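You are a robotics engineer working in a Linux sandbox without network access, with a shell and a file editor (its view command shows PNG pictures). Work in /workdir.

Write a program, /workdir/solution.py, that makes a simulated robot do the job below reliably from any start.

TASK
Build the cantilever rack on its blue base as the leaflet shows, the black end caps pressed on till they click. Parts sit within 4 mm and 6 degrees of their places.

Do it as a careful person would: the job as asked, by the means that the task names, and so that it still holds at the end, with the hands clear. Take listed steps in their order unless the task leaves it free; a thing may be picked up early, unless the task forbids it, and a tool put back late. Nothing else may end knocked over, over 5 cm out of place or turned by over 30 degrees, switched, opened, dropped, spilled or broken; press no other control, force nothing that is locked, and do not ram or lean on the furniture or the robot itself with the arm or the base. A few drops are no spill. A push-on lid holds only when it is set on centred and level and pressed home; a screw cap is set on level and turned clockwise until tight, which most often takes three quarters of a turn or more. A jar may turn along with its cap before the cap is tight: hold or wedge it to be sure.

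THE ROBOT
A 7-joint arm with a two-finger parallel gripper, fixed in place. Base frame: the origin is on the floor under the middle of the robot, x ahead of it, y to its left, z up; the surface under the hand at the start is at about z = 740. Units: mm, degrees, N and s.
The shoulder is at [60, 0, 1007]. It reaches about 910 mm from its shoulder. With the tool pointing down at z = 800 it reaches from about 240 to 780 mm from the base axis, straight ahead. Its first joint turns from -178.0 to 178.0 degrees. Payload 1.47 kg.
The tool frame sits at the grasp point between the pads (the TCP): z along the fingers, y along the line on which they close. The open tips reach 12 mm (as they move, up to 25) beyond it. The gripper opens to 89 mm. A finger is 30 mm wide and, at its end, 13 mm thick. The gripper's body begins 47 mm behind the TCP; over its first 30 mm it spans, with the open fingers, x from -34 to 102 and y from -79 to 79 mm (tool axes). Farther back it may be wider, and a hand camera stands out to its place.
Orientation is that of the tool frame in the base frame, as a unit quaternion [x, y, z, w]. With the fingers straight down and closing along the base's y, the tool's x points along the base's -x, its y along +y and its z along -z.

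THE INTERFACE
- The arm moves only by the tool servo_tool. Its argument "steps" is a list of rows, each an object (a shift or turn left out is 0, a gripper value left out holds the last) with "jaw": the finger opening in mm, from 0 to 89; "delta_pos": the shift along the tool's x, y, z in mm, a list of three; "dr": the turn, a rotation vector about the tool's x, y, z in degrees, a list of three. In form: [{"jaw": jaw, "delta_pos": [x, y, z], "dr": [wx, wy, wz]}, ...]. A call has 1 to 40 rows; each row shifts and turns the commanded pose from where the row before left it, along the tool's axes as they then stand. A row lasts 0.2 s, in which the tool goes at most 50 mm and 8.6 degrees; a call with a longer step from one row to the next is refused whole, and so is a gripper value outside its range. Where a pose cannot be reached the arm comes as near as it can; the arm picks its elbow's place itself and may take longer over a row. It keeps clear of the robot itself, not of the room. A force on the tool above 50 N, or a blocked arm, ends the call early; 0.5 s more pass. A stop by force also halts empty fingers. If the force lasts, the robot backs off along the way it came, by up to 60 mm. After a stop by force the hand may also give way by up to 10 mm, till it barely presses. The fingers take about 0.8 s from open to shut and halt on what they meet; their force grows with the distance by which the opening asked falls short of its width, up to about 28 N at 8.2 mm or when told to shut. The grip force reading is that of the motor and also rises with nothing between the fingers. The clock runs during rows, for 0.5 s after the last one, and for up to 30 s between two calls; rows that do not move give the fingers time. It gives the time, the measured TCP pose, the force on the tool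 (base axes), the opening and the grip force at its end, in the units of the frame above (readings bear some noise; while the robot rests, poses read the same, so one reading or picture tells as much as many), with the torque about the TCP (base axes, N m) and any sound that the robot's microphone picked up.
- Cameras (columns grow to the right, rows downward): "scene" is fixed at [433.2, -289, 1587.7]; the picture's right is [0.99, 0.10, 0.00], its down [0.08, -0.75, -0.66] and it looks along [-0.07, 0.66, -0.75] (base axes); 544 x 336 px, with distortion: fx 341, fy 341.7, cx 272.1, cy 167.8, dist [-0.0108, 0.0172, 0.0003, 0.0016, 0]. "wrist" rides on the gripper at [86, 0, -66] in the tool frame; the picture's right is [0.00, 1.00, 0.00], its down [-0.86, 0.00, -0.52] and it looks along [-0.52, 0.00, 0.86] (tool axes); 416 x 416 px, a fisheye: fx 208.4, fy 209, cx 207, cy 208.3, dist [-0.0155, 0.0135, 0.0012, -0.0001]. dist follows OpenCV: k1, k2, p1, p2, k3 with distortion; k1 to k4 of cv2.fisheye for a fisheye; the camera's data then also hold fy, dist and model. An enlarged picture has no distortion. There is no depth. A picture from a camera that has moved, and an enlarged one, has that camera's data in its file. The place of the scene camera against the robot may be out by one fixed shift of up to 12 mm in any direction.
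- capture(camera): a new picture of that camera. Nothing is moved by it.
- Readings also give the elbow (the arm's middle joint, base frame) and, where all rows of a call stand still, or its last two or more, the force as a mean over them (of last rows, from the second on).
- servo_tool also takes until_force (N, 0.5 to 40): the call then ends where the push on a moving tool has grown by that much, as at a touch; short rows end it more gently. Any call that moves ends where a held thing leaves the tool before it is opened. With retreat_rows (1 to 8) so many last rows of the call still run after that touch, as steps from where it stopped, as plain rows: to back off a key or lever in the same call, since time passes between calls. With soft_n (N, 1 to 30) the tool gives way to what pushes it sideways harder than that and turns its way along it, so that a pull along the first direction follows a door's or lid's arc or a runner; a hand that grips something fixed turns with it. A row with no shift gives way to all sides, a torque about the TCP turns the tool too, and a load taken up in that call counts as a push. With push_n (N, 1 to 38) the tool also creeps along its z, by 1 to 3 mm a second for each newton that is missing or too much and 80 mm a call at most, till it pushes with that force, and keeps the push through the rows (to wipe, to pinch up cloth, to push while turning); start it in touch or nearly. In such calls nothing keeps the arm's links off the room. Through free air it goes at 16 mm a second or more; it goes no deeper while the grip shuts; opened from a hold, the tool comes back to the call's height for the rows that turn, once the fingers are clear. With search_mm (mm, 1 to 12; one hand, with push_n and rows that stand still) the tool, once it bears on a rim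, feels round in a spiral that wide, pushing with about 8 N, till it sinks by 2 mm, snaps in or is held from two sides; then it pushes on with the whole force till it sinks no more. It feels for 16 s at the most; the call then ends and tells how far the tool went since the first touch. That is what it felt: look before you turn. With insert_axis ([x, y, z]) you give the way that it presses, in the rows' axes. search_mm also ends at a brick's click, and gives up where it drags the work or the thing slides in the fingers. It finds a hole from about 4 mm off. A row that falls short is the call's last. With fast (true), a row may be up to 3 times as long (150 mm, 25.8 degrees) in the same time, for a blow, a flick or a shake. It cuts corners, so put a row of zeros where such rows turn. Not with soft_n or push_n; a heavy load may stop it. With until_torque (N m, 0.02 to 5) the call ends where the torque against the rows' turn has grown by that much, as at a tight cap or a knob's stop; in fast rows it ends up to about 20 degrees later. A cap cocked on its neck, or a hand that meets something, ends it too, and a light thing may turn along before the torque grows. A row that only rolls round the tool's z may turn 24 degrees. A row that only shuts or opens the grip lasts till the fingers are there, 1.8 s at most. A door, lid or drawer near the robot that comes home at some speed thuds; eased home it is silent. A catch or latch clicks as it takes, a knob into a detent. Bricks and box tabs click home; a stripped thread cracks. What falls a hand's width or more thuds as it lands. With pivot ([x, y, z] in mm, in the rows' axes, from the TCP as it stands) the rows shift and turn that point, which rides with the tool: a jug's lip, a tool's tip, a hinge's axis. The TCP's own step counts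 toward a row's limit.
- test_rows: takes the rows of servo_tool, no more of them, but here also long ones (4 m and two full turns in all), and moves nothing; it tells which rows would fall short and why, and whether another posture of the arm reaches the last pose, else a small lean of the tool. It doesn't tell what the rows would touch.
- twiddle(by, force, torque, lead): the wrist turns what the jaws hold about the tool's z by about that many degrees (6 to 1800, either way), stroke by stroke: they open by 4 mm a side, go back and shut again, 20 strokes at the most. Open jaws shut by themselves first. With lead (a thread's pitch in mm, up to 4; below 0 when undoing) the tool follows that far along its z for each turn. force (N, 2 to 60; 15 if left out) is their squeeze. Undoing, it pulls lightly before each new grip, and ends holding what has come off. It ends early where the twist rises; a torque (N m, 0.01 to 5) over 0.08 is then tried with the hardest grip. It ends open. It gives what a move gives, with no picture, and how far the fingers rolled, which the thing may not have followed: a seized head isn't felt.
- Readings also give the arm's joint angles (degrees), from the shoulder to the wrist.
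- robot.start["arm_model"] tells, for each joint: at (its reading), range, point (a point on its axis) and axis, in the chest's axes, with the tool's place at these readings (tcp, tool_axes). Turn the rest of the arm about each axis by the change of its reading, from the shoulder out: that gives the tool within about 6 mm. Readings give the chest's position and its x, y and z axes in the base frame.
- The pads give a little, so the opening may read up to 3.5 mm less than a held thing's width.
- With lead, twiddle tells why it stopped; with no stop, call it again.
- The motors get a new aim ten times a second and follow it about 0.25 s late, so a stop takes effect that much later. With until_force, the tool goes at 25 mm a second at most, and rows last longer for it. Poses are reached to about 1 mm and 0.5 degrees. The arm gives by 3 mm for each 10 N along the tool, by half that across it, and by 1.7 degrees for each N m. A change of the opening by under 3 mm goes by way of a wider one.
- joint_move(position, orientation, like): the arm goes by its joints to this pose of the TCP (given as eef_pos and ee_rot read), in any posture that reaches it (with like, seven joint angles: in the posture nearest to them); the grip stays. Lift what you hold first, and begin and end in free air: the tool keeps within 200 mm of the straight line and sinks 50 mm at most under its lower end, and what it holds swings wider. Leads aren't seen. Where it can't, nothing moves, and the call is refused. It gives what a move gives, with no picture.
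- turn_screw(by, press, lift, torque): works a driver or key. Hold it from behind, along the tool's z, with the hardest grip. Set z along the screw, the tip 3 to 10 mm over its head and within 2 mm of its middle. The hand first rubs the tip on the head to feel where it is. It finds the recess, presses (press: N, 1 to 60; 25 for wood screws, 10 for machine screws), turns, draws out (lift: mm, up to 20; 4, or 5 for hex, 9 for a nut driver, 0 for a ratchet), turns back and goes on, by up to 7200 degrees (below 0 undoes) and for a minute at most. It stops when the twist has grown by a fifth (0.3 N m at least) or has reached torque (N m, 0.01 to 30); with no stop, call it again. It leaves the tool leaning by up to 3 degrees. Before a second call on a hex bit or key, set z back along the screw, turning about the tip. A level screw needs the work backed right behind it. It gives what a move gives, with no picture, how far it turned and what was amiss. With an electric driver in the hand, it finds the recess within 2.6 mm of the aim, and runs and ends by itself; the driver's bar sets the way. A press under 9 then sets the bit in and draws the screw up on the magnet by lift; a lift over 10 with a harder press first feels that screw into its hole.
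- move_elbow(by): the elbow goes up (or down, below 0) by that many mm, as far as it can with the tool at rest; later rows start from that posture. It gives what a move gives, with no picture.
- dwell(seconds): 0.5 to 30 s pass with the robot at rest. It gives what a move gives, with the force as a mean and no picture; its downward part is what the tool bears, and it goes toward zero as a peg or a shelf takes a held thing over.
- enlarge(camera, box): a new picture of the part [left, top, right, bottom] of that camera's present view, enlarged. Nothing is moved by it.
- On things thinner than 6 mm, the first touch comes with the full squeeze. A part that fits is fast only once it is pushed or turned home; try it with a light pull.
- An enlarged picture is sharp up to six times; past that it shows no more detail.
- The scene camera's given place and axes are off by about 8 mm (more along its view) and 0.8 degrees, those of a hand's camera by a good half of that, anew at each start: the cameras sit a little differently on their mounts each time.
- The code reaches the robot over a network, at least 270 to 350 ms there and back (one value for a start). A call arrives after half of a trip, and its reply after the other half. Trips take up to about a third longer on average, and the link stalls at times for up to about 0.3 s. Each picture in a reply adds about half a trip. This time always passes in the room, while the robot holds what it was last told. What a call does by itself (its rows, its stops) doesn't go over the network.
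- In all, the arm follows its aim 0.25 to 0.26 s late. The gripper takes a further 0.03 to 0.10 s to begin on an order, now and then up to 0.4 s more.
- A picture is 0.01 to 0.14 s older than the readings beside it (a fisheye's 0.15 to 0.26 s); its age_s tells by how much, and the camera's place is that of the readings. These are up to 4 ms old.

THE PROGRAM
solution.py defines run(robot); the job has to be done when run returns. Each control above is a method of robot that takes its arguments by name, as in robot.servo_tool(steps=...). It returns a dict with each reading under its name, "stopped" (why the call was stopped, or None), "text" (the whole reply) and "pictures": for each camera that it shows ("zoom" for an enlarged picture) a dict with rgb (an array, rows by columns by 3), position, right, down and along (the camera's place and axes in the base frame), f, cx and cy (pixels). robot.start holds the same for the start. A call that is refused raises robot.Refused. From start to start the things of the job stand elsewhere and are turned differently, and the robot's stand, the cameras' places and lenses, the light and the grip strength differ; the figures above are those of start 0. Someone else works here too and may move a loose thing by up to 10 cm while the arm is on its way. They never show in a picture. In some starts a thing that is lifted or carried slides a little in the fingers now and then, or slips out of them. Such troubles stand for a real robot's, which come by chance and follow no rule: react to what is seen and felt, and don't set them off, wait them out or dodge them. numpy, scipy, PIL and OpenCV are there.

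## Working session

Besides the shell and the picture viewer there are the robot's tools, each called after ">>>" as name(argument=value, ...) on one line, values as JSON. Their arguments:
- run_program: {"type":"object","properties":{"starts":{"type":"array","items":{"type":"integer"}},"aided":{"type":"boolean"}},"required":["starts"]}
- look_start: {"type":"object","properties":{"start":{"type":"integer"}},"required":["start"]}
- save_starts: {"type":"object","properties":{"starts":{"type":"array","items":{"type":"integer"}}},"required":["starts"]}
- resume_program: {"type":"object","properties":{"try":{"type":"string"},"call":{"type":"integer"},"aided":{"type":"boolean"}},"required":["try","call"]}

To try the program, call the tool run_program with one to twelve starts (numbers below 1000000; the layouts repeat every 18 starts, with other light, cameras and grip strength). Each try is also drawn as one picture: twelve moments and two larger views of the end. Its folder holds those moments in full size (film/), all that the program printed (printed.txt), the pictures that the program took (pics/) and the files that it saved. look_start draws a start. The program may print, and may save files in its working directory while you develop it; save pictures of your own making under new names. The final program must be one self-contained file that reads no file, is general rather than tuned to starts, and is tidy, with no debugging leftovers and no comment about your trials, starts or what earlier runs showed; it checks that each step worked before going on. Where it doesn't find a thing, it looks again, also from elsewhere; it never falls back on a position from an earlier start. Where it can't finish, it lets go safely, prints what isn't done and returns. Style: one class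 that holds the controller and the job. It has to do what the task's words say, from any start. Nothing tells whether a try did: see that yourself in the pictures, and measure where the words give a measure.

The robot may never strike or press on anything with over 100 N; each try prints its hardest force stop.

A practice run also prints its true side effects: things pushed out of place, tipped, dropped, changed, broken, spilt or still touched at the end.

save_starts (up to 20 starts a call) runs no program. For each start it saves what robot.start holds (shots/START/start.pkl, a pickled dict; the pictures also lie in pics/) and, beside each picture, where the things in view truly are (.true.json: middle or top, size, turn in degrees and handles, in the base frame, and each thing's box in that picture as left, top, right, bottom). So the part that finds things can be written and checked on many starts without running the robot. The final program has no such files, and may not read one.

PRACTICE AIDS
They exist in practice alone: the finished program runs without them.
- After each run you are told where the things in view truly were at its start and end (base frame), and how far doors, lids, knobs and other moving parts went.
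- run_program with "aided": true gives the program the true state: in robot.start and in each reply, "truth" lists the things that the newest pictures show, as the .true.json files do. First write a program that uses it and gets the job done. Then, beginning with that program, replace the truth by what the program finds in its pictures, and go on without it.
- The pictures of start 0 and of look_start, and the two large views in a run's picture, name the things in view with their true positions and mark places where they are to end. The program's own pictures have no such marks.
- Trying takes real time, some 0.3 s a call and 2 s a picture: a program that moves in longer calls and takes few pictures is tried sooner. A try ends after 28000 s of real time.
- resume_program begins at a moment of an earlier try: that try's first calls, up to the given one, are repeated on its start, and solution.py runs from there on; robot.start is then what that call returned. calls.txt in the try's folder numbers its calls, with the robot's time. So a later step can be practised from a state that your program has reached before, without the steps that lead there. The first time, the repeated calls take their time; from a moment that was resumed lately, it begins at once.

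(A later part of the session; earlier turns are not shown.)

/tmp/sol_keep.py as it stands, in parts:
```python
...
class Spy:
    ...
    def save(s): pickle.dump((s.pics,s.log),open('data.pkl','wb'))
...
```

>>> run_program(starts=[1000,1001,1002,1003,1004,1005,1006,1007,1008,1009,1010,1011])

```text
start 1000: the program ran to its end; ended at 1325 s after 757 calls; force stops 0; side effects: none; picture: runs/046_start1000/film.png
truly, at the start (base frame, mm): blue rack base middle [403.0, 304.0, 771.0], turned -45.0 degrees; blue upright middle [655.0, 103.0, 860.0], turned 112.0 degrees; blue upright middle [693.0, 396.0, 860.0], turned 97.0 degrees; orange arm middle [119.0, 461.0, 770.0], turned 152.0 degrees; yellow stop pin middle [731.0, 38.0, 759.0], turned -105.0 degrees; orange arm middle [137.0, 601.0, 750.0], turned 53.0 degrees; yellow stop pin middle [703.0, 12.0, 759.0], turned 6.0 degrees; orange arm middle [242.0, 436.0, 759.0], turned 147.0 degrees; yellow stop pin middle [318.0, 212.0, 759.0], turned -103.0 degrees; orange arm middle [289.0, 625.0, 770.0], turned -7.0 degrees; yellow stop pin middle [474.0, 76.0, 759.0], turned 82.0 degrees; orange arm middle [632.0, 482.0, 750.0], turned 11.0 degrees; yellow stop pin middle [441.0, 125.0, 759.0], turned 162.0 degrees; orange arm middle [53.0, 541.0, 750.0], turned -129.0 degrees; yellow stop pin middle [396.0, 137.0, 759.0], turned -84.0 degrees; green back tie middle [479.0, 409.0, 762.0], turned -50.0 degrees
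truly, at the end (base frame, mm): blue rack base middle [403.0, 304.0, 771.0], turned -45.0 degrees; blue upright middle [374.0, 402.0, 882.0], turned -45.0 degrees; blue upright middle [501.0, 275.0, 882.0], turned -45.0 degrees; orange arm middle [459.0, 232.0, 798.0], turned -45.0 degrees; yellow stop pin middle [303.0, 331.0, 823.0], turned -95.0 degrees; orange arm middle [330.0, 359.0, 876.0], turned -45.0 degrees; yellow stop pin middle [431.0, 204.0, 823.0], turned 76.0 degrees; orange arm middle [330.0, 358.0, 954.0], turned -45.0 degrees; yellow stop pin middle [429.0, 202.0, 979.0], turned -165.0 degrees; orange arm middle [331.0, 359.0, 798.0], turned -45.0 degrees; yellow stop pin middle [302.0, 331.0, 901.0], turned 177.0 degrees; orange arm middle [457.0, 230.0, 954.0], turned -45.0 degrees; yellow stop pin middle [430.0, 203.0, 901.0], turned 106.0 degrees; orange arm middle [458.0, 231.0, 876.0], turned -45.0 degrees; yellow stop pin middle [302.0, 330.0, 979.0], turned -112.0 degrees; green back tie middle [452.0, 352.0, 917.0], turned -45.0 degrees
The rack is built.

start 1001: the program ran to its end; ended at 1542 s after 917 calls; force stops 0; side effects: none; picture: runs/046_start1001/film.png
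truly, at the start (base frame, mm): blue rack base middle [350.0, -270.0, 771.0], turned -90.0 degrees; blue upright middle [447.0, -416.0, 860.0], turned -9.0 degrees; blue upright middle [661.0, -377.0, 764.0], turned 179.0 degrees; orange arm middle [498.0, -138.0, 760.0], turned -72.0 degrees; yellow stop pin middle [236.0, -619.0, 759.0], turned -164.0 degrees; orange arm middle [217.0, -136.0, 750.0], turned -8.0 degrees; yellow stop pin middle [475.0, -658.0, 759.0], turned -12.0 degrees; orange arm middle [281.0, -87.0, 759.0], turned 71.0 degrees; yellow stop pin middle [239.0, -653.0, 759.0], turned -21.0 degrees; orange arm middle [470.0, 51.0, 770.0], turned 51.0 degrees; yellow stop pin middle [495.0, -418.0, 759.0], turned -163.0 degrees; orange arm middle [356.0, 96.0, 750.0], turned -87.0 degrees; yellow stop pin middle [239.0, -358.0, 759.0], turned 144.0 degrees; orange arm middle [516.0, -90.0, 771.0], turned -99.0 degrees; yellow stop pin middle [412.0, -573.0, 759.0], turned -170.0 degrees; green back tie middle [478.0, -269.0, 762.0], turned -95.0 degrees
truly, at the end (base frame, mm): blue rack base middle [350.0, -270.0, 771.0], turned -90.0 degrees; blue upright middle [399.0, -180.0, 882.0], turned -90.0 degrees; blue upright middle [399.0, -360.0, 882.0], turned -90.0 degrees; orange arm middle [336.0, -360.0, 954.0], turned -90.0 degrees; yellow stop pin middle [299.0, -180.0, 823.0], turned 147.0 degrees; orange arm middle [337.0, -360.0, 876.0], turned -90.0 degrees; yellow stop pin middle [297.0, -181.0, 979.0], turned 178.0 degrees; orange arm middle [336.0, -181.0, 954.0], turned -90.0 degrees; yellow stop pin middle [299.0, -361.0, 823.0], turned -68.0 degrees; orange arm middle [338.0, -360.0, 798.0], turned -90.0 degrees; yellow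 stop pin middle [297.0, -360.0, 979.0], turned 64.0 degrees; orange arm middle [337.0, -181.0, 876.0], turned -90.0 degrees; yellow stop pin middle [298.0, -181.0, 901.0], turned 164.0 degrees; orange arm middle [338.0, -181.0, 798.0], turned -90.0 degrees; yellow stop pin middle [298.0, -361.0, 901.0], turned -127.0 degrees; green back tie middle [419.0, -270.0, 917.0], turned -90.0 degrees
The rack is built.

start 1002: the program ran to its end; ended at 2221 s after 1205 calls; force stops 0; side effects: none; picture: runs/046_start1002/film.png
truly, at the start (base frame, mm): blue rack base middle [199.0, 375.0, 771.0], turned 3.0 degrees; blue upright middle [389.0, 578.0, 878.0], turned 77.0 degrees; blue upright middle [565.0, 540.0, 860.0], turned -73.0 degrees; orange arm middle [-120.0, 305.0, 756.0], turned 92.0 degrees; yellow stop pin middle [427.0, 324.0, 759.0], turned -28.0 degrees; orange arm middle [0.0, 298.0, 750.0], turned 99.0 degrees; yellow stop pin middle [379.0, 287.0, 759.0], turned 128.0 degrees; orange arm middle [-148.0, 538.0, 758.0], turned -90.0 degrees; yellow stop pin middle [536.0, 435.0, 759.0], turned -103.0 degrees; orange arm middle [-195.0, 423.0, 750.0], turned -7.0 degrees; yellow stop pin middle [361.0, 646.0, 759.0], turned 2.0 degrees; orange arm middle [-75.0, 529.0, 774.0], turned 0.0 degrees; yellow stop pin middle [503.0, 449.0, 759.0], turned -65.0 degrees; orange arm middle [47.0, 436.0, 750.0], turned 16.0 degrees; yellow stop pin middle [132.0, 255.0, 759.0], turned -56.0 degrees; green back tie middle [157.0, 559.0, 762.0], turned 166.0 degrees
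truly, at the end (base frame, mm): blue rack base middle [199.0, 375.0, 771.0], turned 3.0 degrees; blue upright middle [107.0, 420.0, 882.0], turned 3.0 degrees; blue upright middle [287.0, 428.0, 882.0], turned 3.0 degrees; orange arm middle [290.0, 365.0, 954.0], turned 3.0 degrees; yellow stop pin middle [111.0, 319.0, 901.0], turned -121.0 degrees; orange arm middle [110.0, 359.0, 798.0], turned 3.0 degrees; yellow stop pin middle [292.0, 328.0, 823.0], turned 136.0 degrees; orange arm middle [110.0, 358.0, 876.0], turned 3.0 degrees; yellow stop pin middle [292.0, 327.0, 901.0], turned 19.0 degrees; orange arm middle [110.0, 357.0, 954.0], turned 3.0 degrees; yellow stop pin middle [112.0, 318.0, 979.0], turned 53.0 degrees; orange arm middle [290.0, 367.0, 798.0], turned 3.0 degrees; yellow stop pin middle [112.0, 320.0, 823.0], turned -46.0 degrees; orange arm middle [290.0, 366.0, 876.0], turned 3.0 degrees; yellow stop pin middle [292.0, 326.0, 979.0], turned -60.0 degrees; green back tie middle [196.0, 445.0, 817.0], turned 3.0 degrees
The rack is built.

start 1003: the program ran to its end; ended at 2315 s after 1236 calls; force stops 0; side effects: none; picture: runs/046_start1003/film.png
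truly, at the start (base frame, mm): blue rack base middle [277.0, 412.0, 771.0], turned -1.0 degrees; blue upright middle [557.0, 466.0, 860.0], turned 159.0 degrees; blue upright middle [665.0, 439.0, 860.0], turned -164.0 degrees; orange arm middle [-104.0, 425.0, 755.0], turned 92.0 degrees; yellow stop pin middle [678.0, 288.0, 759.0], turned 169.0 degrees; orange arm middle [-52.0, 311.0, 759.0], turned 107.0 degrees; yellow stop pin middle [447.0, 661.0, 759.0], turned -71.0 degrees; orange arm middle [59.0, 310.0, 755.0], turned 78.0 degrees; yellow stop pin middle [309.0, 294.0, 759.0], turned 41.0 degrees; orange arm middle [12.0, 548.0, 762.0], turned -161.0 degrees; yellow stop pin middle [532.0, 313.0, 759.0], turned -90.0 degrees; orange arm middle [-129.0, 527.0, 750.0], turned 174.0 degrees; yellow stop pin middle [609.0, 394.0, 759.0], turned -126.0 degrees; orange arm middle [102.0, 533.0, 762.0], turned 140.0 degrees; yellow stop pin middle [366.0, 288.0, 759.0], turned -92.0 degrees; green back tie middle [271.0, 534.0, 762.0], turned -1.0 degrees
truly, at the end (base frame, mm): blue rack base middle [203.0, 395.0, 771.0], turned 10.0 degrees; blue upright middle [106.0, 428.0, 882.0], turned 10.0 degrees; blue upright middle [284.0, 459.0, 882.0], turned 10.0 degrees; orange arm middle [295.0, 399.0, 798.0], turned 10.0 degrees; yellow stop pin middle [124.0, 328.0, 901.0], turned -147.0 degrees; orange arm middle [117.0, 366.0, 954.0], turned 10.0 degrees; yellow stop pin middle [124.0, 327.0, 979.0], turned 8.0 degrees; orange arm middle [118.0, 367.0, 876.0], turned 10.0 degrees; yellow stop pin middle [302.0, 359.0, 979.0], turned -45.0 degrees; orange arm middle [294.0, 399.0, 876.0], turned 10.0 degrees; yellow stop pin middle [301.0, 360.0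, 901.0], turned 2.0 degrees; orange arm middle [117.0, 368.0, 798.0], turned 10.0 degrees; yellow stop pin middle [125.0, 329.0, 823.0], turned 47.0 degrees; orange arm middle [295.0, 398.0, 954.0], turned 10.0 degrees; yellow stop pin middle [301.0, 361.0, 823.0], turned -12.0 degrees; green back tie middle [191.0, 464.0, 817.0], turned 10.0 degrees
The rack is built.

start 1004: the program ran to its end; ended at 1870 s after 1012 calls; force stops 0; side effects: none; picture: runs/046_start1004/film.png
truly, at the start (base frame, mm): blue rack base middle [332.0, 305.0, 771.0], turned -44.0 degrees; blue upright middle [545.0, 24.0, 860.0], turned 130.0 degrees; blue upright middle [503.0, -52.0, 860.0], turned 133.0 degrees; orange arm middle [152.0, 504.0, 774.0], turned -179.0 degrees; yellow stop pin middle [494.0, 242.0, 759.0], turned -50.0 degrees; orange arm middle [243.0, 232.0, 750.0], turned 44.0 degrees; yellow stop pin middle [673.0, 106.0, 759.0], turned 100.0 degrees; orange arm middle [276.0, 461.0, 755.0], turned 117.0 degrees; yellow stop pin middle [647.0, 463.0, 759.0], turned -18.0 degrees; orange arm middle [207.0, 605.0, 774.0], turned -44.0 degrees; yellow stop pin middle [750.0, 375.0, 759.0], turned -28.0 degrees; orange arm middle [124.0, 658.0, 750.0], turned 106.0 degrees; yellow stop pin middle [420.0, 36.0, 759.0], turned 5.0 degrees; orange arm middle [50.0, 450.0, 759.0], turned 1.0 degrees; yellow stop pin middle [346.0, 117.0, 759.0], turned -37.0 degrees; green back tie middle [462.0, 390.0, 762.0], turned -29.0 degrees
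truly, at the end (base frame, mm): blue rack base middle [332.0, 305.0, 771.0], turned -44.0 degrees; blue upright middle [302.0, 403.0, 882.0], turned -44.0 degrees; blue upright middle [430.0, 277.0, 882.0], turned -44.0 degrees; orange arm middle [388.0, 234.0, 798.0], turned -44.0 degrees; yellow stop pin middle [230.0, 331.0, 901.0], turned 143.0 degrees; orange arm middle [258.0, 359.0, 954.0], turned -44.0 degrees; yellow stop pin middle [231.0, 332.0, 823.0], turned 155.0 degrees; orange arm middle [258.0, 359.0, 876.0], turned -44.0 degrees; yellow stop pin middle [230.0, 330.0, 979.0], turned -42.0 degrees; orange arm middle [259.0, 360.0, 798.0], turned -44.0 degrees; yellow stop pin middle [360.0, 204.0, 979.0], turned -122.0 degrees; orange arm middle [388.0, 233.0, 876.0], turned -44.0 degrees; yellow stop pin middle [361.0, 206.0, 823.0], turned 98.0 degrees; orange arm middle [387.0, 232.0, 954.0], turned -44.0 degrees; yellow stop pin middle [360.0, 204.0, 901.0], turned -145.0 degrees; green back tie middle [380.0, 354.0, 917.0], turned -44.0 degrees
The rack is built.

start 1005: the program ran to its end; ended at 2371 s after 1314 calls; force stops 0; side effects: none; picture: runs/046_start1005/film.png
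truly, at the start (base frame, mm): blue rack base middle [350.0, -270.0, 771.0], turned -90.0 degrees; blue upright middle [452.0, -548.0, 878.0], turned 39.0 degrees; blue upright middle [565.0, -638.0, 860.0], turned 96.0 degrees; orange arm middle [488.0, 131.0, 750.0], turned 40.0 degrees; yellow stop pin middle [232.0, -541.0, 759.0], turned 171.0 degrees; orange arm middle [217.0, -273.0, 750.0], turned 0.0 degrees; yellow stop pin middle [502.0, -427.0, 759.0], turned 95.0 degrees; orange arm middle [336.0, 120.0, 750.0], turned 150.0 degrees; yellow stop pin middle [582.0, -499.0, 759.0], turned -22.0 degrees; orange arm middle [454.0, -106.0, 774.0], turned 44.0 degrees; yellow stop pin middle [351.0, -671.0, 759.0], turned 16.0 degrees; orange arm middle [559.0, 65.0, 750.0], turned 176.0 degrees; yellow stop pin middle [339.0, -407.0, 759.0], turned -7.0 degrees; orange arm middle [384.0, -101.0, 759.0], turned 50.0 degrees; yellow stop pin middle [229.0, -508.0, 759.0], turned -131.0 degrees; green back tie middle [500.0, -281.0, 762.0], turned -98.0 degrees
truly, at the end (base frame, mm): blue rack base middle [350.0, -270.0, 771.0], turned -90.0 degrees; blue upright middle [399.0, -180.0, 882.0], turned -90.0 degrees; blue upright middle [399.0, -360.0, 882.0], turned -90.0 degrees; orange arm middle [338.0, -180.0, 798.0], turned -90.0 degrees; yellow stop pin middle [299.0, -361.0, 823.0], turned 78.0 degrees; orange arm middle [338.0, -360.0, 798.0], turned -90.0 degrees; yellow stop pin middle [297.0, -361.0, 979.0], turned -19.0 degrees; orange arm middle [337.0, -180.0, 876.0], turned -90.0 degrees; yellow stop pin middle [297.0, -361.0, 901.0], turned -154.0 degrees; orange arm middle [336.0, -361.0, 954.0], turned -90.0 degrees; yellow stop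 pin middle [297.0, -181.0, 979.0], turned -64.0 degrees; orange arm middle [337.0, -360.0, 876.0], turned -90.0 degrees; yellow stop pin middle [298.0, -180.0, 901.0], turned -40.0 degrees; orange arm middle [336.0, -180.0, 954.0], turned -90.0 degrees; yellow stop pin middle [299.0, -179.0, 823.0], turned -73.0 degrees; green back tie middle [420.0, -270.0, 817.0], turned -90.0 degrees
The rack is built.

start 1006: the program ran to its end; ended at 3473 s after 1922 calls; force stops 0; side effects: none; picture: runs/046_start1006/film.png
truly, at the start (base frame, mm): blue rack base middle [163.0, 414.0, 771.0], turned -2.0 degrees; blue upright middle [398.0, 671.0, 860.0], turned -146.0 degrees; blue upright middle [613.0, 455.0, 763.0], turned -86.0 degrees; orange arm middle [-202.0, 351.0, 750.0], turned -169.0 degrees; yellow stop pin middle [545.0, 512.0, 759.0], turned 71.0 degrees; orange arm middle [-119.0, 419.0, 759.0], turned 12.0 degrees; yellow stop pin middle [546.0, 399.0, 759.0], turned -163.0 degrees; orange arm middle [3.0, 428.0, 759.0], turned -142.0 degrees; yellow stop pin middle [397.0, 307.0, 759.0], turned -158.0 degrees; orange arm middle [-132.0, 506.0, 774.0], turned -143.0 degrees; yellow stop pin middle [622.0, 392.0, 759.0], turned -90.0 degrees; orange arm middle [-8.0, 274.0, 761.0], turned 96.0 degrees; yellow stop pin middle [582.0, 273.0, 759.0], turned -77.0 degrees; orange arm middle [-207.0, 582.0, 750.0], turned 8.0 degrees; yellow stop pin middle [409.0, 472.0, 759.0], turned -94.0 degrees; green back tie middle [182.0, 541.0, 762.0], turned 1.0 degrees
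truly, at the end (base frame, mm): blue rack base middle [163.0, 414.0, 771.0], turned -2.0 degrees; blue upright middle [75.0, 465.0, 882.0], turned -2.0 degrees; blue upright middle [255.0, 460.0, 882.0], turned -2.0 degrees; orange arm middle [253.0, 398.0, 876.0], turned -2.0 degrees; yellow stop pin middle [252.0, 358.0, 979.0], turned -146.0 degrees; orange arm middle [253.0, 398.0, 954.0], turned -2.0 degrees; yellow stop pin middle [73.0, 363.0, 901.0], turned -130.0 degrees; orange arm middle [73.0, 404.0, 876.0], turned -2.0 degrees; yellow stop pin middle [252.0, 360.0, 823.0], turned -119.0 degrees; orange arm middle [253.0, 399.0, 798.0], turned -2.0 degrees; yellow stop pin middle [202.0, 533.0, 756.0], turned 100.0 degrees; orange arm middle [73.0, 403.0, 954.0], turned -2.0 degrees; orange arm middle [73.0, 404.0, 798.0], turned -2.0 degrees; yellow stop pin middle [251.0, 359.0, 901.0], turned -31.0 degrees; green back tie middle [165.0, 484.0, 817.0], turned -2.0 degrees; green back tie middle [165.0, 482.0, 917.0], turned -2.0 degrees
Not done. Still to be fitted: pin, cap, cap.

start 1007: the program ran to its end; ended at 1786 s after 1005 calls; force stops 0; side effects: none; picture: runs/046_start1007/film.png
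truly, at the start (base frame, mm): blue rack base middle [447.0, 177.0, 771.0], turned -93.0 degrees; blue upright middle [364.0, -36.0, 773.0], turned -86.0 degrees; blue upright middle [578.0, 32.0, 860.0], turned 42.0 degrees; orange arm middle [513.0, 480.0, 765.0], turned -131.0 degrees; yellow stop pin middle [438.0, 35.0, 759.0], turned 117.0 degrees; orange arm middle [327.0, 416.0, 757.0], turned -1.0 degrees; yellow stop pin middle [512.0, -287.0, 759.0], turned -56.0 degrees; orange arm middle [323.0, 321.0, 750.0], turned 129.0 degrees; yellow stop pin middle [684.0, -117.0, 759.0], turned 45.0 degrees; orange arm middle [404.0, 571.0, 750.0], turned -114.0 degrees; yellow stop pin middle [503.0, -171.0, 759.0], turned -141.0 degrees; orange arm middle [662.0, 409.0, 750.0], turned 172.0 degrees; yellow stop pin middle [342.0, -78.0, 759.0], turned -171.0 degrees; orange arm middle [486.0, 344.0, 772.0], turned 176.0 degrees; yellow stop pin middle [329.0, -154.0, 759.0], turned -56.0 degrees; green back tie middle [725.0, 131.0, 747.0], turned 56.0 degrees
truly, at the end (base frame, mm): blue rack base middle [447.0, 177.0, 771.0], turned -93.0 degrees; blue upright middle [491.0, 85.0, 882.0], turned -93.0 degrees; blue upright middle [500.0, 265.0, 882.0], turned -93.0 degrees; orange arm middle [430.0, 88.0, 798.0], turned -93.0 degrees; yellow stop pin middle [389.0, 90.0, 979.0], turned -21.0 degrees; orange arm middle [438.0, 268.0, 876.0], turned -93.0 degrees; yellow stop pin middle [400.0, 269.0, 823.0], turned -94.0 degrees; orange arm middle [430.0, 88.0, 876.0], turned -93.0 degrees; yellow stop pin middle [391.0, 89.0, 823.0], turned -51.0 degrees; orange arm middle [439.0, 268.0, 798.0], turned -93.0 degrees; yellow stop pin middle [398.0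, 270.0, 979.0], turned -98.0 degrees; orange arm middle [437.0, 268.0, 954.0], turned -93.0 degrees; yellow stop pin middle [390.0, 89.0, 901.0], turned 1.0 degrees; orange arm middle [429.0, 88.0, 954.0], turned -93.0 degrees; yellow stop pin middle [399.0, 269.0, 901.0], turned 101.0 degrees; green back tie middle [515.0, 175.0, 917.0], turned -93.0 degrees
The rack is built.

start 1008: the program ran to its end; ended at 1750 s after 955 calls; force stops 0; side effects: none; picture: runs/046_start1008/film.png
truly, at the start (base frame, mm): blue rack base middle [262.0, 375.0, 771.0], turned -48.0 degrees; blue upright middle [705.0, 274.0, 860.0], turned -17.0 degrees; blue upright middle [602.0, 323.0, 878.0], turned -112.0 degrees; orange arm middle [-5.0, 618.0, 774.0], turned -61.0 degrees; yellow stop pin middle [468.0, 388.0, 759.0], turned 28.0 degrees; orange arm middle [22.0, 569.0, 774.0], turned -61.0 degrees; yellow stop pin middle [413.0, 37.0, 759.0], turned 177.0 degrees; orange arm middle [-58.0, 664.0, 750.0], turned 149.0 degrees; yellow stop pin middle [350.0, 108.0, 759.0], turned -162.0 degrees; orange arm middle [137.0, 704.0, 773.0], turned -37.0 degrees; yellow stop pin middle [294.0, 203.0, 759.0], turned 148.0 degrees; orange arm middle [147.0, 567.0, 774.0], turned -15.0 degrees; yellow stop pin middle [621.0, 149.0, 759.0], turned -17.0 degrees; orange arm middle [-12.0, 469.0, 746.0], turned 153.0 degrees; yellow stop pin middle [528.0, 181.0, 759.0], turned -156.0 degrees; green back tie middle [433.0, 483.0, 762.0], turned 80.0 degrees
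truly, at the end (base frame, mm): blue rack base middle [266.0, 375.0, 771.0], turned -47.0 degrees; blue upright middle [240.0, 474.0, 882.0], turned -47.0 degrees; blue upright middle [364.0, 343.0, 882.0], turned -47.0 degrees; orange arm middle [195.0, 431.0, 876.0], turned -47.0 degrees; yellow stop pin middle [289.0, 274.0, 901.0], turned 177.0 degrees; orange arm middle [196.0, 432.0, 798.0], turned -47.0 degrees; yellow stop pin middle [166.0, 404.0, 901.0], turned 111.0 degrees; orange arm middle [318.0, 300.0, 954.0], turned -47.0 degrees; yellow stop pin middle [166.0, 404.0, 979.0], turned 127.0 degrees; orange arm middle [320.0, 301.0, 798.0], turned -47.0 degrees; yellow stop pin middle [289.0, 274.0, 979.0], turned -56.0 degrees; orange arm middle [319.0, 301.0, 876.0], turned -47.0 degrees; yellow stop pin middle [291.0, 274.0, 823.0], turned -59.0 degrees; orange arm middle [194.0, 431.0, 954.0], turned -47.0 degrees; yellow stop pin middle [167.0, 405.0, 823.0], turned -148.0 degrees; green back tie middle [317.0, 423.0, 817.0], turned -46.0 degrees
The rack is built.

start 1009: the program ran to its end; ended at 1658 s after 950 calls; force stops 0; side effects: none; picture: runs/046_start1009/film.png
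truly, at the start (base frame, mm): blue rack base middle [398.0, 310.0, 771.0], turned -41.0 degrees; blue upright middle [443.0, 121.0, 860.0], turned -152.0 degrees; blue upright middle [685.0, 326.0, 860.0], turned -179.0 degrees; orange arm middle [310.0, 548.0, 774.0], turned -99.0 degrees; yellow stop pin middle [704.0, 66.0, 759.0], turned 174.0 degrees; orange arm middle [104.0, 547.0, 750.0], turned -123.0 degrees; yellow stop pin middle [336.0, 186.0, 759.0], turned -77.0 degrees; orange arm middle [109.0, 456.0, 750.0], turned -147.0 degrees; yellow stop pin middle [396.0, 150.0, 759.0], turned -122.0 degrees; orange arm middle [187.0, 592.0, 750.0], turned -63.0 degrees; yellow stop pin middle [567.0, 283.0, 759.0], turned 25.0 degrees; orange arm middle [297.0, 717.0, 750.0], turned -95.0 degrees; yellow stop pin middle [627.0, -94.0, 759.0], turned 103.0 degrees; orange arm middle [390.0, 482.0, 760.0], turned -74.0 degrees; yellow stop pin middle [609.0, -18.0, 759.0], turned 84.0 degrees; green back tie middle [498.0, 405.0, 762.0], turned -35.0 degrees
truly, at the end (base frame, mm): blue rack base middle [369.0, 302.0, 771.0], turned -40.0 degrees; blue upright middle [469.0, 282.0, 882.0], turned -40.0 degrees; blue upright middle [331.0, 397.0, 882.0], turned -40.0 degrees; orange arm middle [292.0, 351.0, 798.0], turned -40.0 degrees; yellow stop pin middle [267.0, 320.0, 823.0], turned 172.0 degrees; orange arm middle [430.0, 235.0, 798.0], turned -40.0 degrees; yellow stop pin middle [266.0, 319.0, 979.0], turned 96.0 degrees; orange arm middle [292.0, 350.0, 876.0], turned -40.0 degrees; yellow stop pin middle [404.0, 203.0, 979.0], turned -139.0 degrees; orange arm middle [430.0, 234.0, 876.0], turned -40.0 degrees; yellow stop pin middle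 [405.0, 204.0, 901.0], turned -38.0 degrees; orange arm middle [429.0, 234.0, 954.0], turned -40.0 degrees; yellow stop pin middle [266.0, 320.0, 901.0], turned 166.0 degrees; orange arm middle [291.0, 349.0, 954.0], turned -40.0 degrees; yellow stop pin middle [405.0, 205.0, 823.0], turned 151.0 degrees; green back tie middle [413.0, 355.0, 917.0], turned -40.0 degrees
The rack is built.

start 1010: the program ran to its end; ended at 1563 s after 876 calls; force stops 0; side effects: none; picture: runs/046_start1010/film.png
truly, at the start (base frame, mm): blue rack base middle [332.0, 375.0, 771.0], turned -45.0 degrees; blue upright middle [487.0, 172.0, 785.0], turned -29.0 degrees; blue upright middle [595.0, 84.0, 860.0], turned 33.0 degrees; orange arm middle [148.0, 434.0, 759.0], turned 45.0 degrees; yellow stop pin middle [489.0, 112.0, 747.0], turned 45.0 degrees; orange arm middle [79.0, 649.0, 750.0], turned -7.0 degrees; yellow stop pin middle [279.0, 265.0, 759.0], turned -27.0 degrees; orange arm middle [173.0, 720.0, 755.0], turned -140.0 degrees; yellow stop pin middle [568.0, 460.0, 759.0], turned -169.0 degrees; orange arm middle [341.0, 589.0, 750.0], turned -36.0 degrees; yellow stop pin middle [221.0, 308.0, 759.0], turned -79.0 degrees; orange arm middle [193.0, 577.0, 759.0], turned 141.0 degrees; yellow stop pin middle [682.0, 176.0, 759.0], turned -97.0 degrees; orange arm middle [197.0, 504.0, 759.0], turned 144.0 degrees; yellow stop pin middle [610.0, 31.0, 759.0], turned -112.0 degrees; green back tie middle [661.0, 376.0, 747.0], turned -31.0 degrees
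truly, at the end (base frame, mm): blue rack base middle [332.0, 375.0, 771.0], turned -45.0 degrees; blue upright middle [431.0, 346.0, 882.0], turned -45.0 degrees; blue upright middle [303.0, 473.0, 882.0], turned -45.0 degrees; orange arm middle [387.0, 302.0, 876.0], turned -45.0 degrees; yellow stop pin middle [358.0, 273.0, 979.0], turned 180.0 degrees; orange arm middle [260.0, 430.0, 798.0], turned -45.0 degrees; yellow stop pin middle [359.0, 274.0, 901.0], turned -79.0 degrees; orange arm middle [388.0, 302.0, 798.0], turned -45.0 degrees; yellow stop pin middle [360.0, 275.0, 823.0], turned -73.0 degrees; orange arm middle [386.0, 301.0, 954.0], turned -45.0 degrees; yellow stop pin middle [232.0, 402.0, 823.0], turned -173.0 degrees; orange arm middle [260.0, 429.0, 876.0], turned -45.0 degrees; yellow stop pin middle [232.0, 400.0, 979.0], turned -117.0 degrees; orange arm middle [259.0, 428.0, 954.0], turned -45.0 degrees; yellow stop pin middle [232.0, 401.0, 901.0], turned -115.0 degrees; green back tie middle [381.0, 423.0, 917.0], turned -45.0 degrees
The rack is built.

start 1011: the program ran to its end; ended at 1559 s after 879 calls; force stops 0; side effects: none; picture: runs/046_start1011/film.png
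truly, at the start (base frame, mm): blue rack base middle [135.0, 453.0, 771.0], turned -3.0 degrees; blue upright middle [507.0, 450.0, 860.0], turned -45.0 degrees; blue upright middle [413.0, 356.0, 860.0], turned -169.0 degrees; orange arm middle [-193.0, 408.0, 763.0], turned 23.0 degrees; yellow stop pin middle [498.0, 550.0, 759.0], turned -97.0 degrees; orange arm middle [-304.0, 528.0, 750.0], turned -173.0 degrees; yellow stop pin middle [453.0, 515.0, 759.0], turned 44.0 degrees; orange arm middle [-112.0, 455.0, 774.0], turned -3.0 degrees; yellow stop pin middle [497.0, 337.0, 759.0], turned -99.0 degrees; orange arm middle [-38.0, 336.0, 750.0], turned 83.0 degrees; yellow stop pin middle [316.0, 337.0, 759.0], turned 137.0 degrees; orange arm middle [-167.0, 570.0, 774.0], turned 140.0 degrees; yellow stop pin middle [437.0, 410.0, 759.0], turned -71.0 degrees; orange arm middle [-32.0, 624.0, 763.0], turned 28.0 degrees; yellow stop pin middle [217.0, 325.0, 759.0], turned 98.0 degrees; green back tie middle [228.0, 715.0, 747.0], turned -76.0 degrees
truly, at the end (base frame, mm): blue rack base middle [135.0, 453.0, 771.0], turned -3.0 degrees; blue upright middle [48.0, 507.0, 882.0], turned -3.0 degrees; blue upright middle [228.0, 496.0, 882.0], turned -3.0 degrees; orange arm middle [45.0, 445.0, 876.0], turned -3.0 degrees; yellow stop pin middle [222.0, 394.0, 979.0], turned 90.0 degrees; orange arm middle [44.0, 445.0, 954.0], turned -3.0 degrees; yellow stop pin middle [43.0, 406.0, 901.0], turned -179.0 degrees; orange arm middle [225.0, 434.0, 876.0], turned -3.0 degrees; yellow stop pin middle [223.0, 395.0, 901.0], turned 34.0 degrees; orange arm middle [224.0, 435.0, 798.0], turned -3.0 degrees; orange arm middle [45.0, 446.0, 798.0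], turned -3.0 degrees; yellow stop pin middle [43.0, 407.0, 823.0], turned 72.0 degrees; orange arm middle [225.0, 434.0, 954.0], turned -3.0 degrees; yellow stop pin middle [42.0, 405.0, 979.0], turned 109.0 degrees; green back tie middle [140.0, 521.0, 917.0], turned -3.0 degrees; green back tie middle [140.0, 522.0, 817.0], turned -4.0 degrees
The rack is built.
```

```bash
cd /workdir; ls runs/046_start1000 runs/046_start1000/film; python3 -c "
from PIL import Image
print(Image.open('runs/046_start1000/film.png').size)"; for s in $(seq 1000 1011); do echo "$s: $(cat runs/046_start$s/printed.txt | tr '\n' ' ' | cut -c1-200)"; done; head -5 runs/046_start1000/calls.txt | cut -c1-300; md5sum solution.py
```

```text
runs/046_start1000:
calls.txt
film
film.png
pics
printed.txt
solution.py

runs/046_start1000/film:
00_0s.png
01_35s.png
02_85s.png
03_126s.png
04_183s.png
05_287s.png
06_454s.png
07_629s.png
08_796s.png
09_931s.png
10_1148s.png
11_1325s.png
(1280, 1000)
1000: The rack is built. 
1001: The rack is built. 
1002: The rack is built. 
1003: The rack is built. 
1004: The rack is built. 
1005: The rack is built. 
1006: Not done. Still to be fitted: pin, cap, cap. 
1007: The rack is built. 
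1008: The rack is built. 
1009: The rack is built. 
1010: The rack is built. 
1011: The rack is built. 
1 1.5 s servo_tool
2 5.3 s joint_move
3 6.6 s dwell
4 7.0 s enlarge
5 8.8 s joint_move
1d907b219001b60dccc262656aca9b45  solution.py
```

View /workdir/runs/046_start1006/film.png

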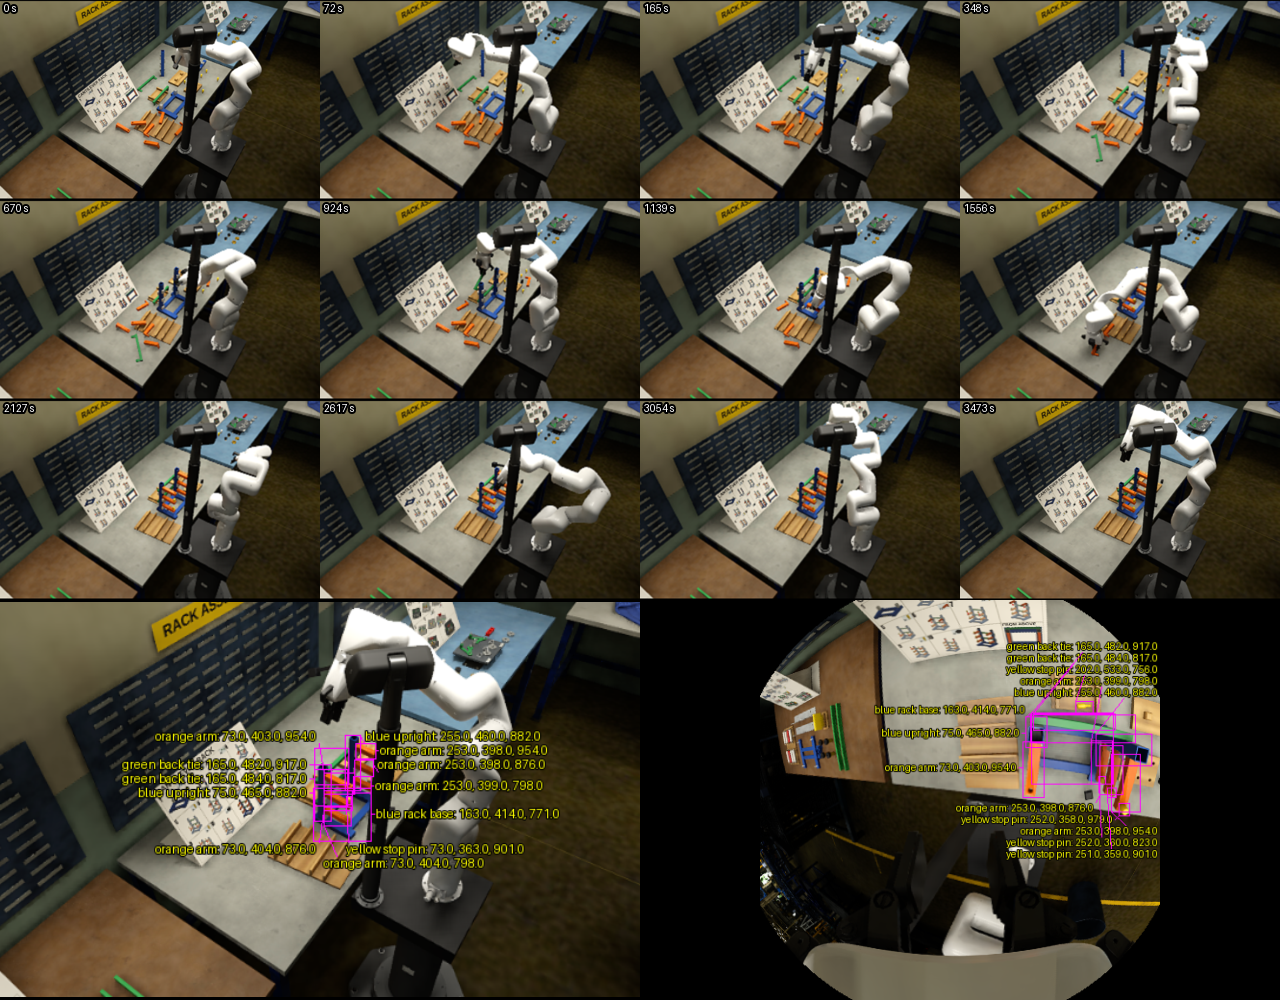

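```bash
cd /workdir; ls runs/046_start1000/pics | tail -12; tail -22 runs/046_start1000/calls.txt | cut -c1-200; cat $(ls runs/046_start1000/pics/*.json | tail -1) | head -c 900; grep -n "def \|class " dev/rp.py
```

```text
793_zoom.json
793_zoom.png
800_zoom.json
800_zoom.png
803_zoom.json
803_zoom.png
809_zoom.json
809_zoom.png
813_zoom.json
813_zoom.png
816_zoom.json
816_zoom.png
736 1294.4 s servo_tool
737 1296.3 s servo_tool
738 1297.7 s servo_tool
739 1299.8 s servo_tool
740 1301.1 s dwell
741 1301.5 s enlarge
742 1304.0 s joint_move
743 1305.4 s dwell
744 1305.7 s enlarge
745 1307.8 s joint_move
746 1309.5 s joint_move
747 1311.1 s joint_move
748 1312.9 s joint_move
749 1314.2 s dwell
750 1314.6 s enlarge
751 1317.2 s joint_move
752 1319.4 s joint_move
753 1320.7 s dwell
754 1321.1 s enlarge
755 1323.4 s joint_move
756 1324.7 s dwell
757 1325.0 s enlarge
{"position": [449.5, -12.2, 1341.5], "right": [-0.0345, -0.9994, -0.0093], "down": [-0.9794, 0.0319, 0.1994], "along": [-0.1989, 0.016, -0.9799], "f": 97.0, "cx": 207.8, "cy": 207.8, "age_s": 0.188}3:class Run:
4:    def __init__(s,name):
6:    def at(s,call):
9:    def views(s,b,a,c): return [b.make_view(p,p['gap']) for p in s.P if a<=p['call']<=c]
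10:    def rgb(s,call): return min(s.P,key=lambda p:abs(p['call']-call))['rgb']
11:    def truth(s,call): return next(l['truth'] for l in s.L[call-1::-1] if l.get('truth'))
12:def dbg(): rack.DEBUG=print
13:class Done(Exception): pass
14:class Replay:
15:    class Refused(Exception): pass
16:    def __init__(s,r,k,end): s.r=r; s.k=k; s.end=end; s.start=dict(pictures=dict(wrist=dict(f=208.4,cx=207,cy=208.3,rgb=np.zeros((416,416,3))))); s.truth=None
17:    def __getattr__(s,name):
18:        def f(**a):
26:def truthfn(get):
27:    def truth(kind,pose,tool=None):
34:def replay(r,call,end=None,cls=None):
```

```bash
cd /workdir; for s in $(seq 1000 1011); do echo "$s: $(cut -d' ' -f4- runs/046_start$s/calls.txt | sort | uniq -c | sort -rn | head -12 | tr -s ' ' | tr '\n' ';' | cut -c1-330)"; done; grep -n "SHAPES = " -B2 -A45 dev/src/b_shapes.py | head -120
```

```text
1000:  237 servo_tool; 230 joint_move; 145 enlarge; 145 dwell;
1001:  282 servo_tool; 281 joint_move; 177 enlarge; 177 dwell;
1002:  399 joint_move; 324 servo_tool; 241 enlarge; 241 dwell;
1003:  384 joint_move; 379 servo_tool; 236 enlarge; 236 dwell;
1004:  331 servo_tool; 323 joint_move; 179 enlarge; 179 dwell;
1005:  434 joint_move; 384 servo_tool; 248 enlarge; 248 dwell;
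1006:  677 joint_move; 439 enlarge; 439 dwell; 342 servo_tool;
1007:  326 joint_move; 277 servo_tool; 201 enlarge; 201 dwell;
1008:  293 joint_move; 272 servo_tool; 195 enlarge; 195 dwell;
1009:  320 joint_move; 260 servo_tool; 185 enlarge; 185 dwell;
1010:  267 servo_tool; 262 joint_move; 173 enlarge; 173 dwell;
1011:  281 joint_move; 279 servo_tool; 159 enlarge; 159 dwell;
51-FRONT_POCKETS = (-80, -2, 76)
52-BACK_POCKETS = (-60, 40)
53:SHAPES = {
54-    'base': shape([piece(BLUE, (x - 16, x + 16), 80, (0, 22), rounding=1.5) for x in SPIGOTS]
55-                  + [piece(BLUE, 76, (y - 12.5, y + 12.5), (0, 21.3), rounding=1.5) for y in (-50, 50)]
56-                  + [piece(GREY, (x - 10, x + 10), (40, 60), (22, 62), bevel=(0, 2)) for x in SPIGOTS], 7),
57-    'upright': shape([piece(BLUE, 12.5, 12.5, 120)]
58-                     + [piece(GREY, 12, (-23, -12.5), (z - 26, z)) for z in FRONT_POCKETS]
59-                     + [piece(GREY, 12, (12.5, 23), (z - 26, z)) for z in BACK_POCKETS], 5, count=2),
60-    'tie': shape([piece(GREEN, 100, 7.5, (5.5, 20.5))]
61-                 + [piece(GREEN, (x - 8, x + 8), (-7.5, -1.5), (-20.5, 5.5), bevel=(1.5, 0)) for x in SPIGOTS],
62-                 4, count=2, blunt=0.24),
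63-    'arm': shape([piece(ORANGE, 10, (-49, 49), (3, 23)),
64-                  piece(ORANGE, 8, (43, 49), (-23, 3), bevel=(1.5, 0))], 3, count=6, blunt=0.17),
65-    'pin': shape([piece(YELLOW, 7, 7, (-3, 19), bevel=(0, 1.5), circular=True),
66-                  piece(YELLOW, 4, 4, (-19, -3), bevel=(1.5, 0), circular=True)], 2.5, count=6),
67-    'cap': shape([piece(BLACK, 12.5, 12.5, (-2.5, 9.5), bevel=(0, 2)),
68-                  piece(BLACK, 10, 10, (-9.5, -2.5), bevel=(1, 0))], 2.5, count=2),
69-    'arm holder': shape([piece(WOOD, 85, 135, (0, 8))]
70-                        + [piece(WOOD, 85, (y - 4, y + 4), (8, 36.5)) for y in (-77.2, -29.2, 57.8, 105.8)], 9),
71-    'tie holder': shape([piece(WOOD, 70, 48, (0, 8))]
72-                        + [piece(WOOD, (x - 5, x + 5), 48, (8, 27.5)) for x in (-55, 55)], 6),
73-    'upright holder': shape([piece(WOOD, 85, 45, (0, 18))]
74-                            + [piece(WOOD, (x - 9, x + 9), 9, (18, 36)) for x in (-42, 42)], 6),
75-    'pin holder': shape([piece(WOOD, 65, 45, (0, 22))], 6),
76-    'leaflet': shape([piece(PRINT, 210, (0, 297), (-3, 0))], 12),
77-}
78-LEAFLET_LEAN = shift(z=5) @ turn(x=60)
79-LEAFLET_PRINT = shift(10, -2)       # where the middle of the print lies against the sheet's foot
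80-LEAFLET_BACK = inverse(LEAFLET_LEAN) @ np.array(
81-    [box(210, (0, 190), (0, 3))] + [box(135, (30 * k + 10, 190), (0, 52 * k + 10)) for k in range(1, 5)])
82-LEAFLET_TILES = np.array([box((x, x + 60), (y, y + 59.4), (-3, 0))
83-                          for x in range(-210, 210, 60) for y in 59.4 * np.arange(5)])
84-RACK_ROOM = box(110, 85, (0, 270))
85-HOLDERS = ('arm holder', 'upright holder', 'tie holder', 'pin holder')
86-PARTS = ('upright', 'tie', 'arm', 'pin', 'cap')
87-
```

```bash
cd /workdir; cat > /tmp/ends.py <<'EOF'
import sys, glob, json, numpy as np
from PIL import Image, ImageDraw
def last(run,n=4):
    fs=sorted(glob.glob(f'/workdir/runs/{run}/pics/*_zoom.png'),key=lambda f:int(f.split('/')[-1].split('_')[0]))
    return fs[-n:]
if __name__=='__main__':
    out=sys.argv[1]; runs=sys.argv[2:]
    W=Image.new('RGB',(416*3,416*len(runs)))
    for r,run in enumerate(runs):
        for c,f in enumerate(last(run)[:3]):
            im=Image.open(f).convert('RGB').resize((416,416)); ImageDraw.Draw(im).text((3,3),run[-4:]+' '+f.split('/')[-1],fill=(255,255,0)); W.paste(im,(416*c,416*r))
    W.save(out)
EOF
python3 /tmp/ends.py /tmp/a.png 046_start1000 046_start1001 046_start1002; python3 /tmp/ends.py /tmp/b.png 046_start1003 046_start1004 046_start1005;python3 /tmp/ends.py /tmp/c.png 046_start1007 046_start1008 046_start1009; python3 /tmp/ends.py /tmp/d.png 046_start1010 046_start1011
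```

```text
(no output)
```

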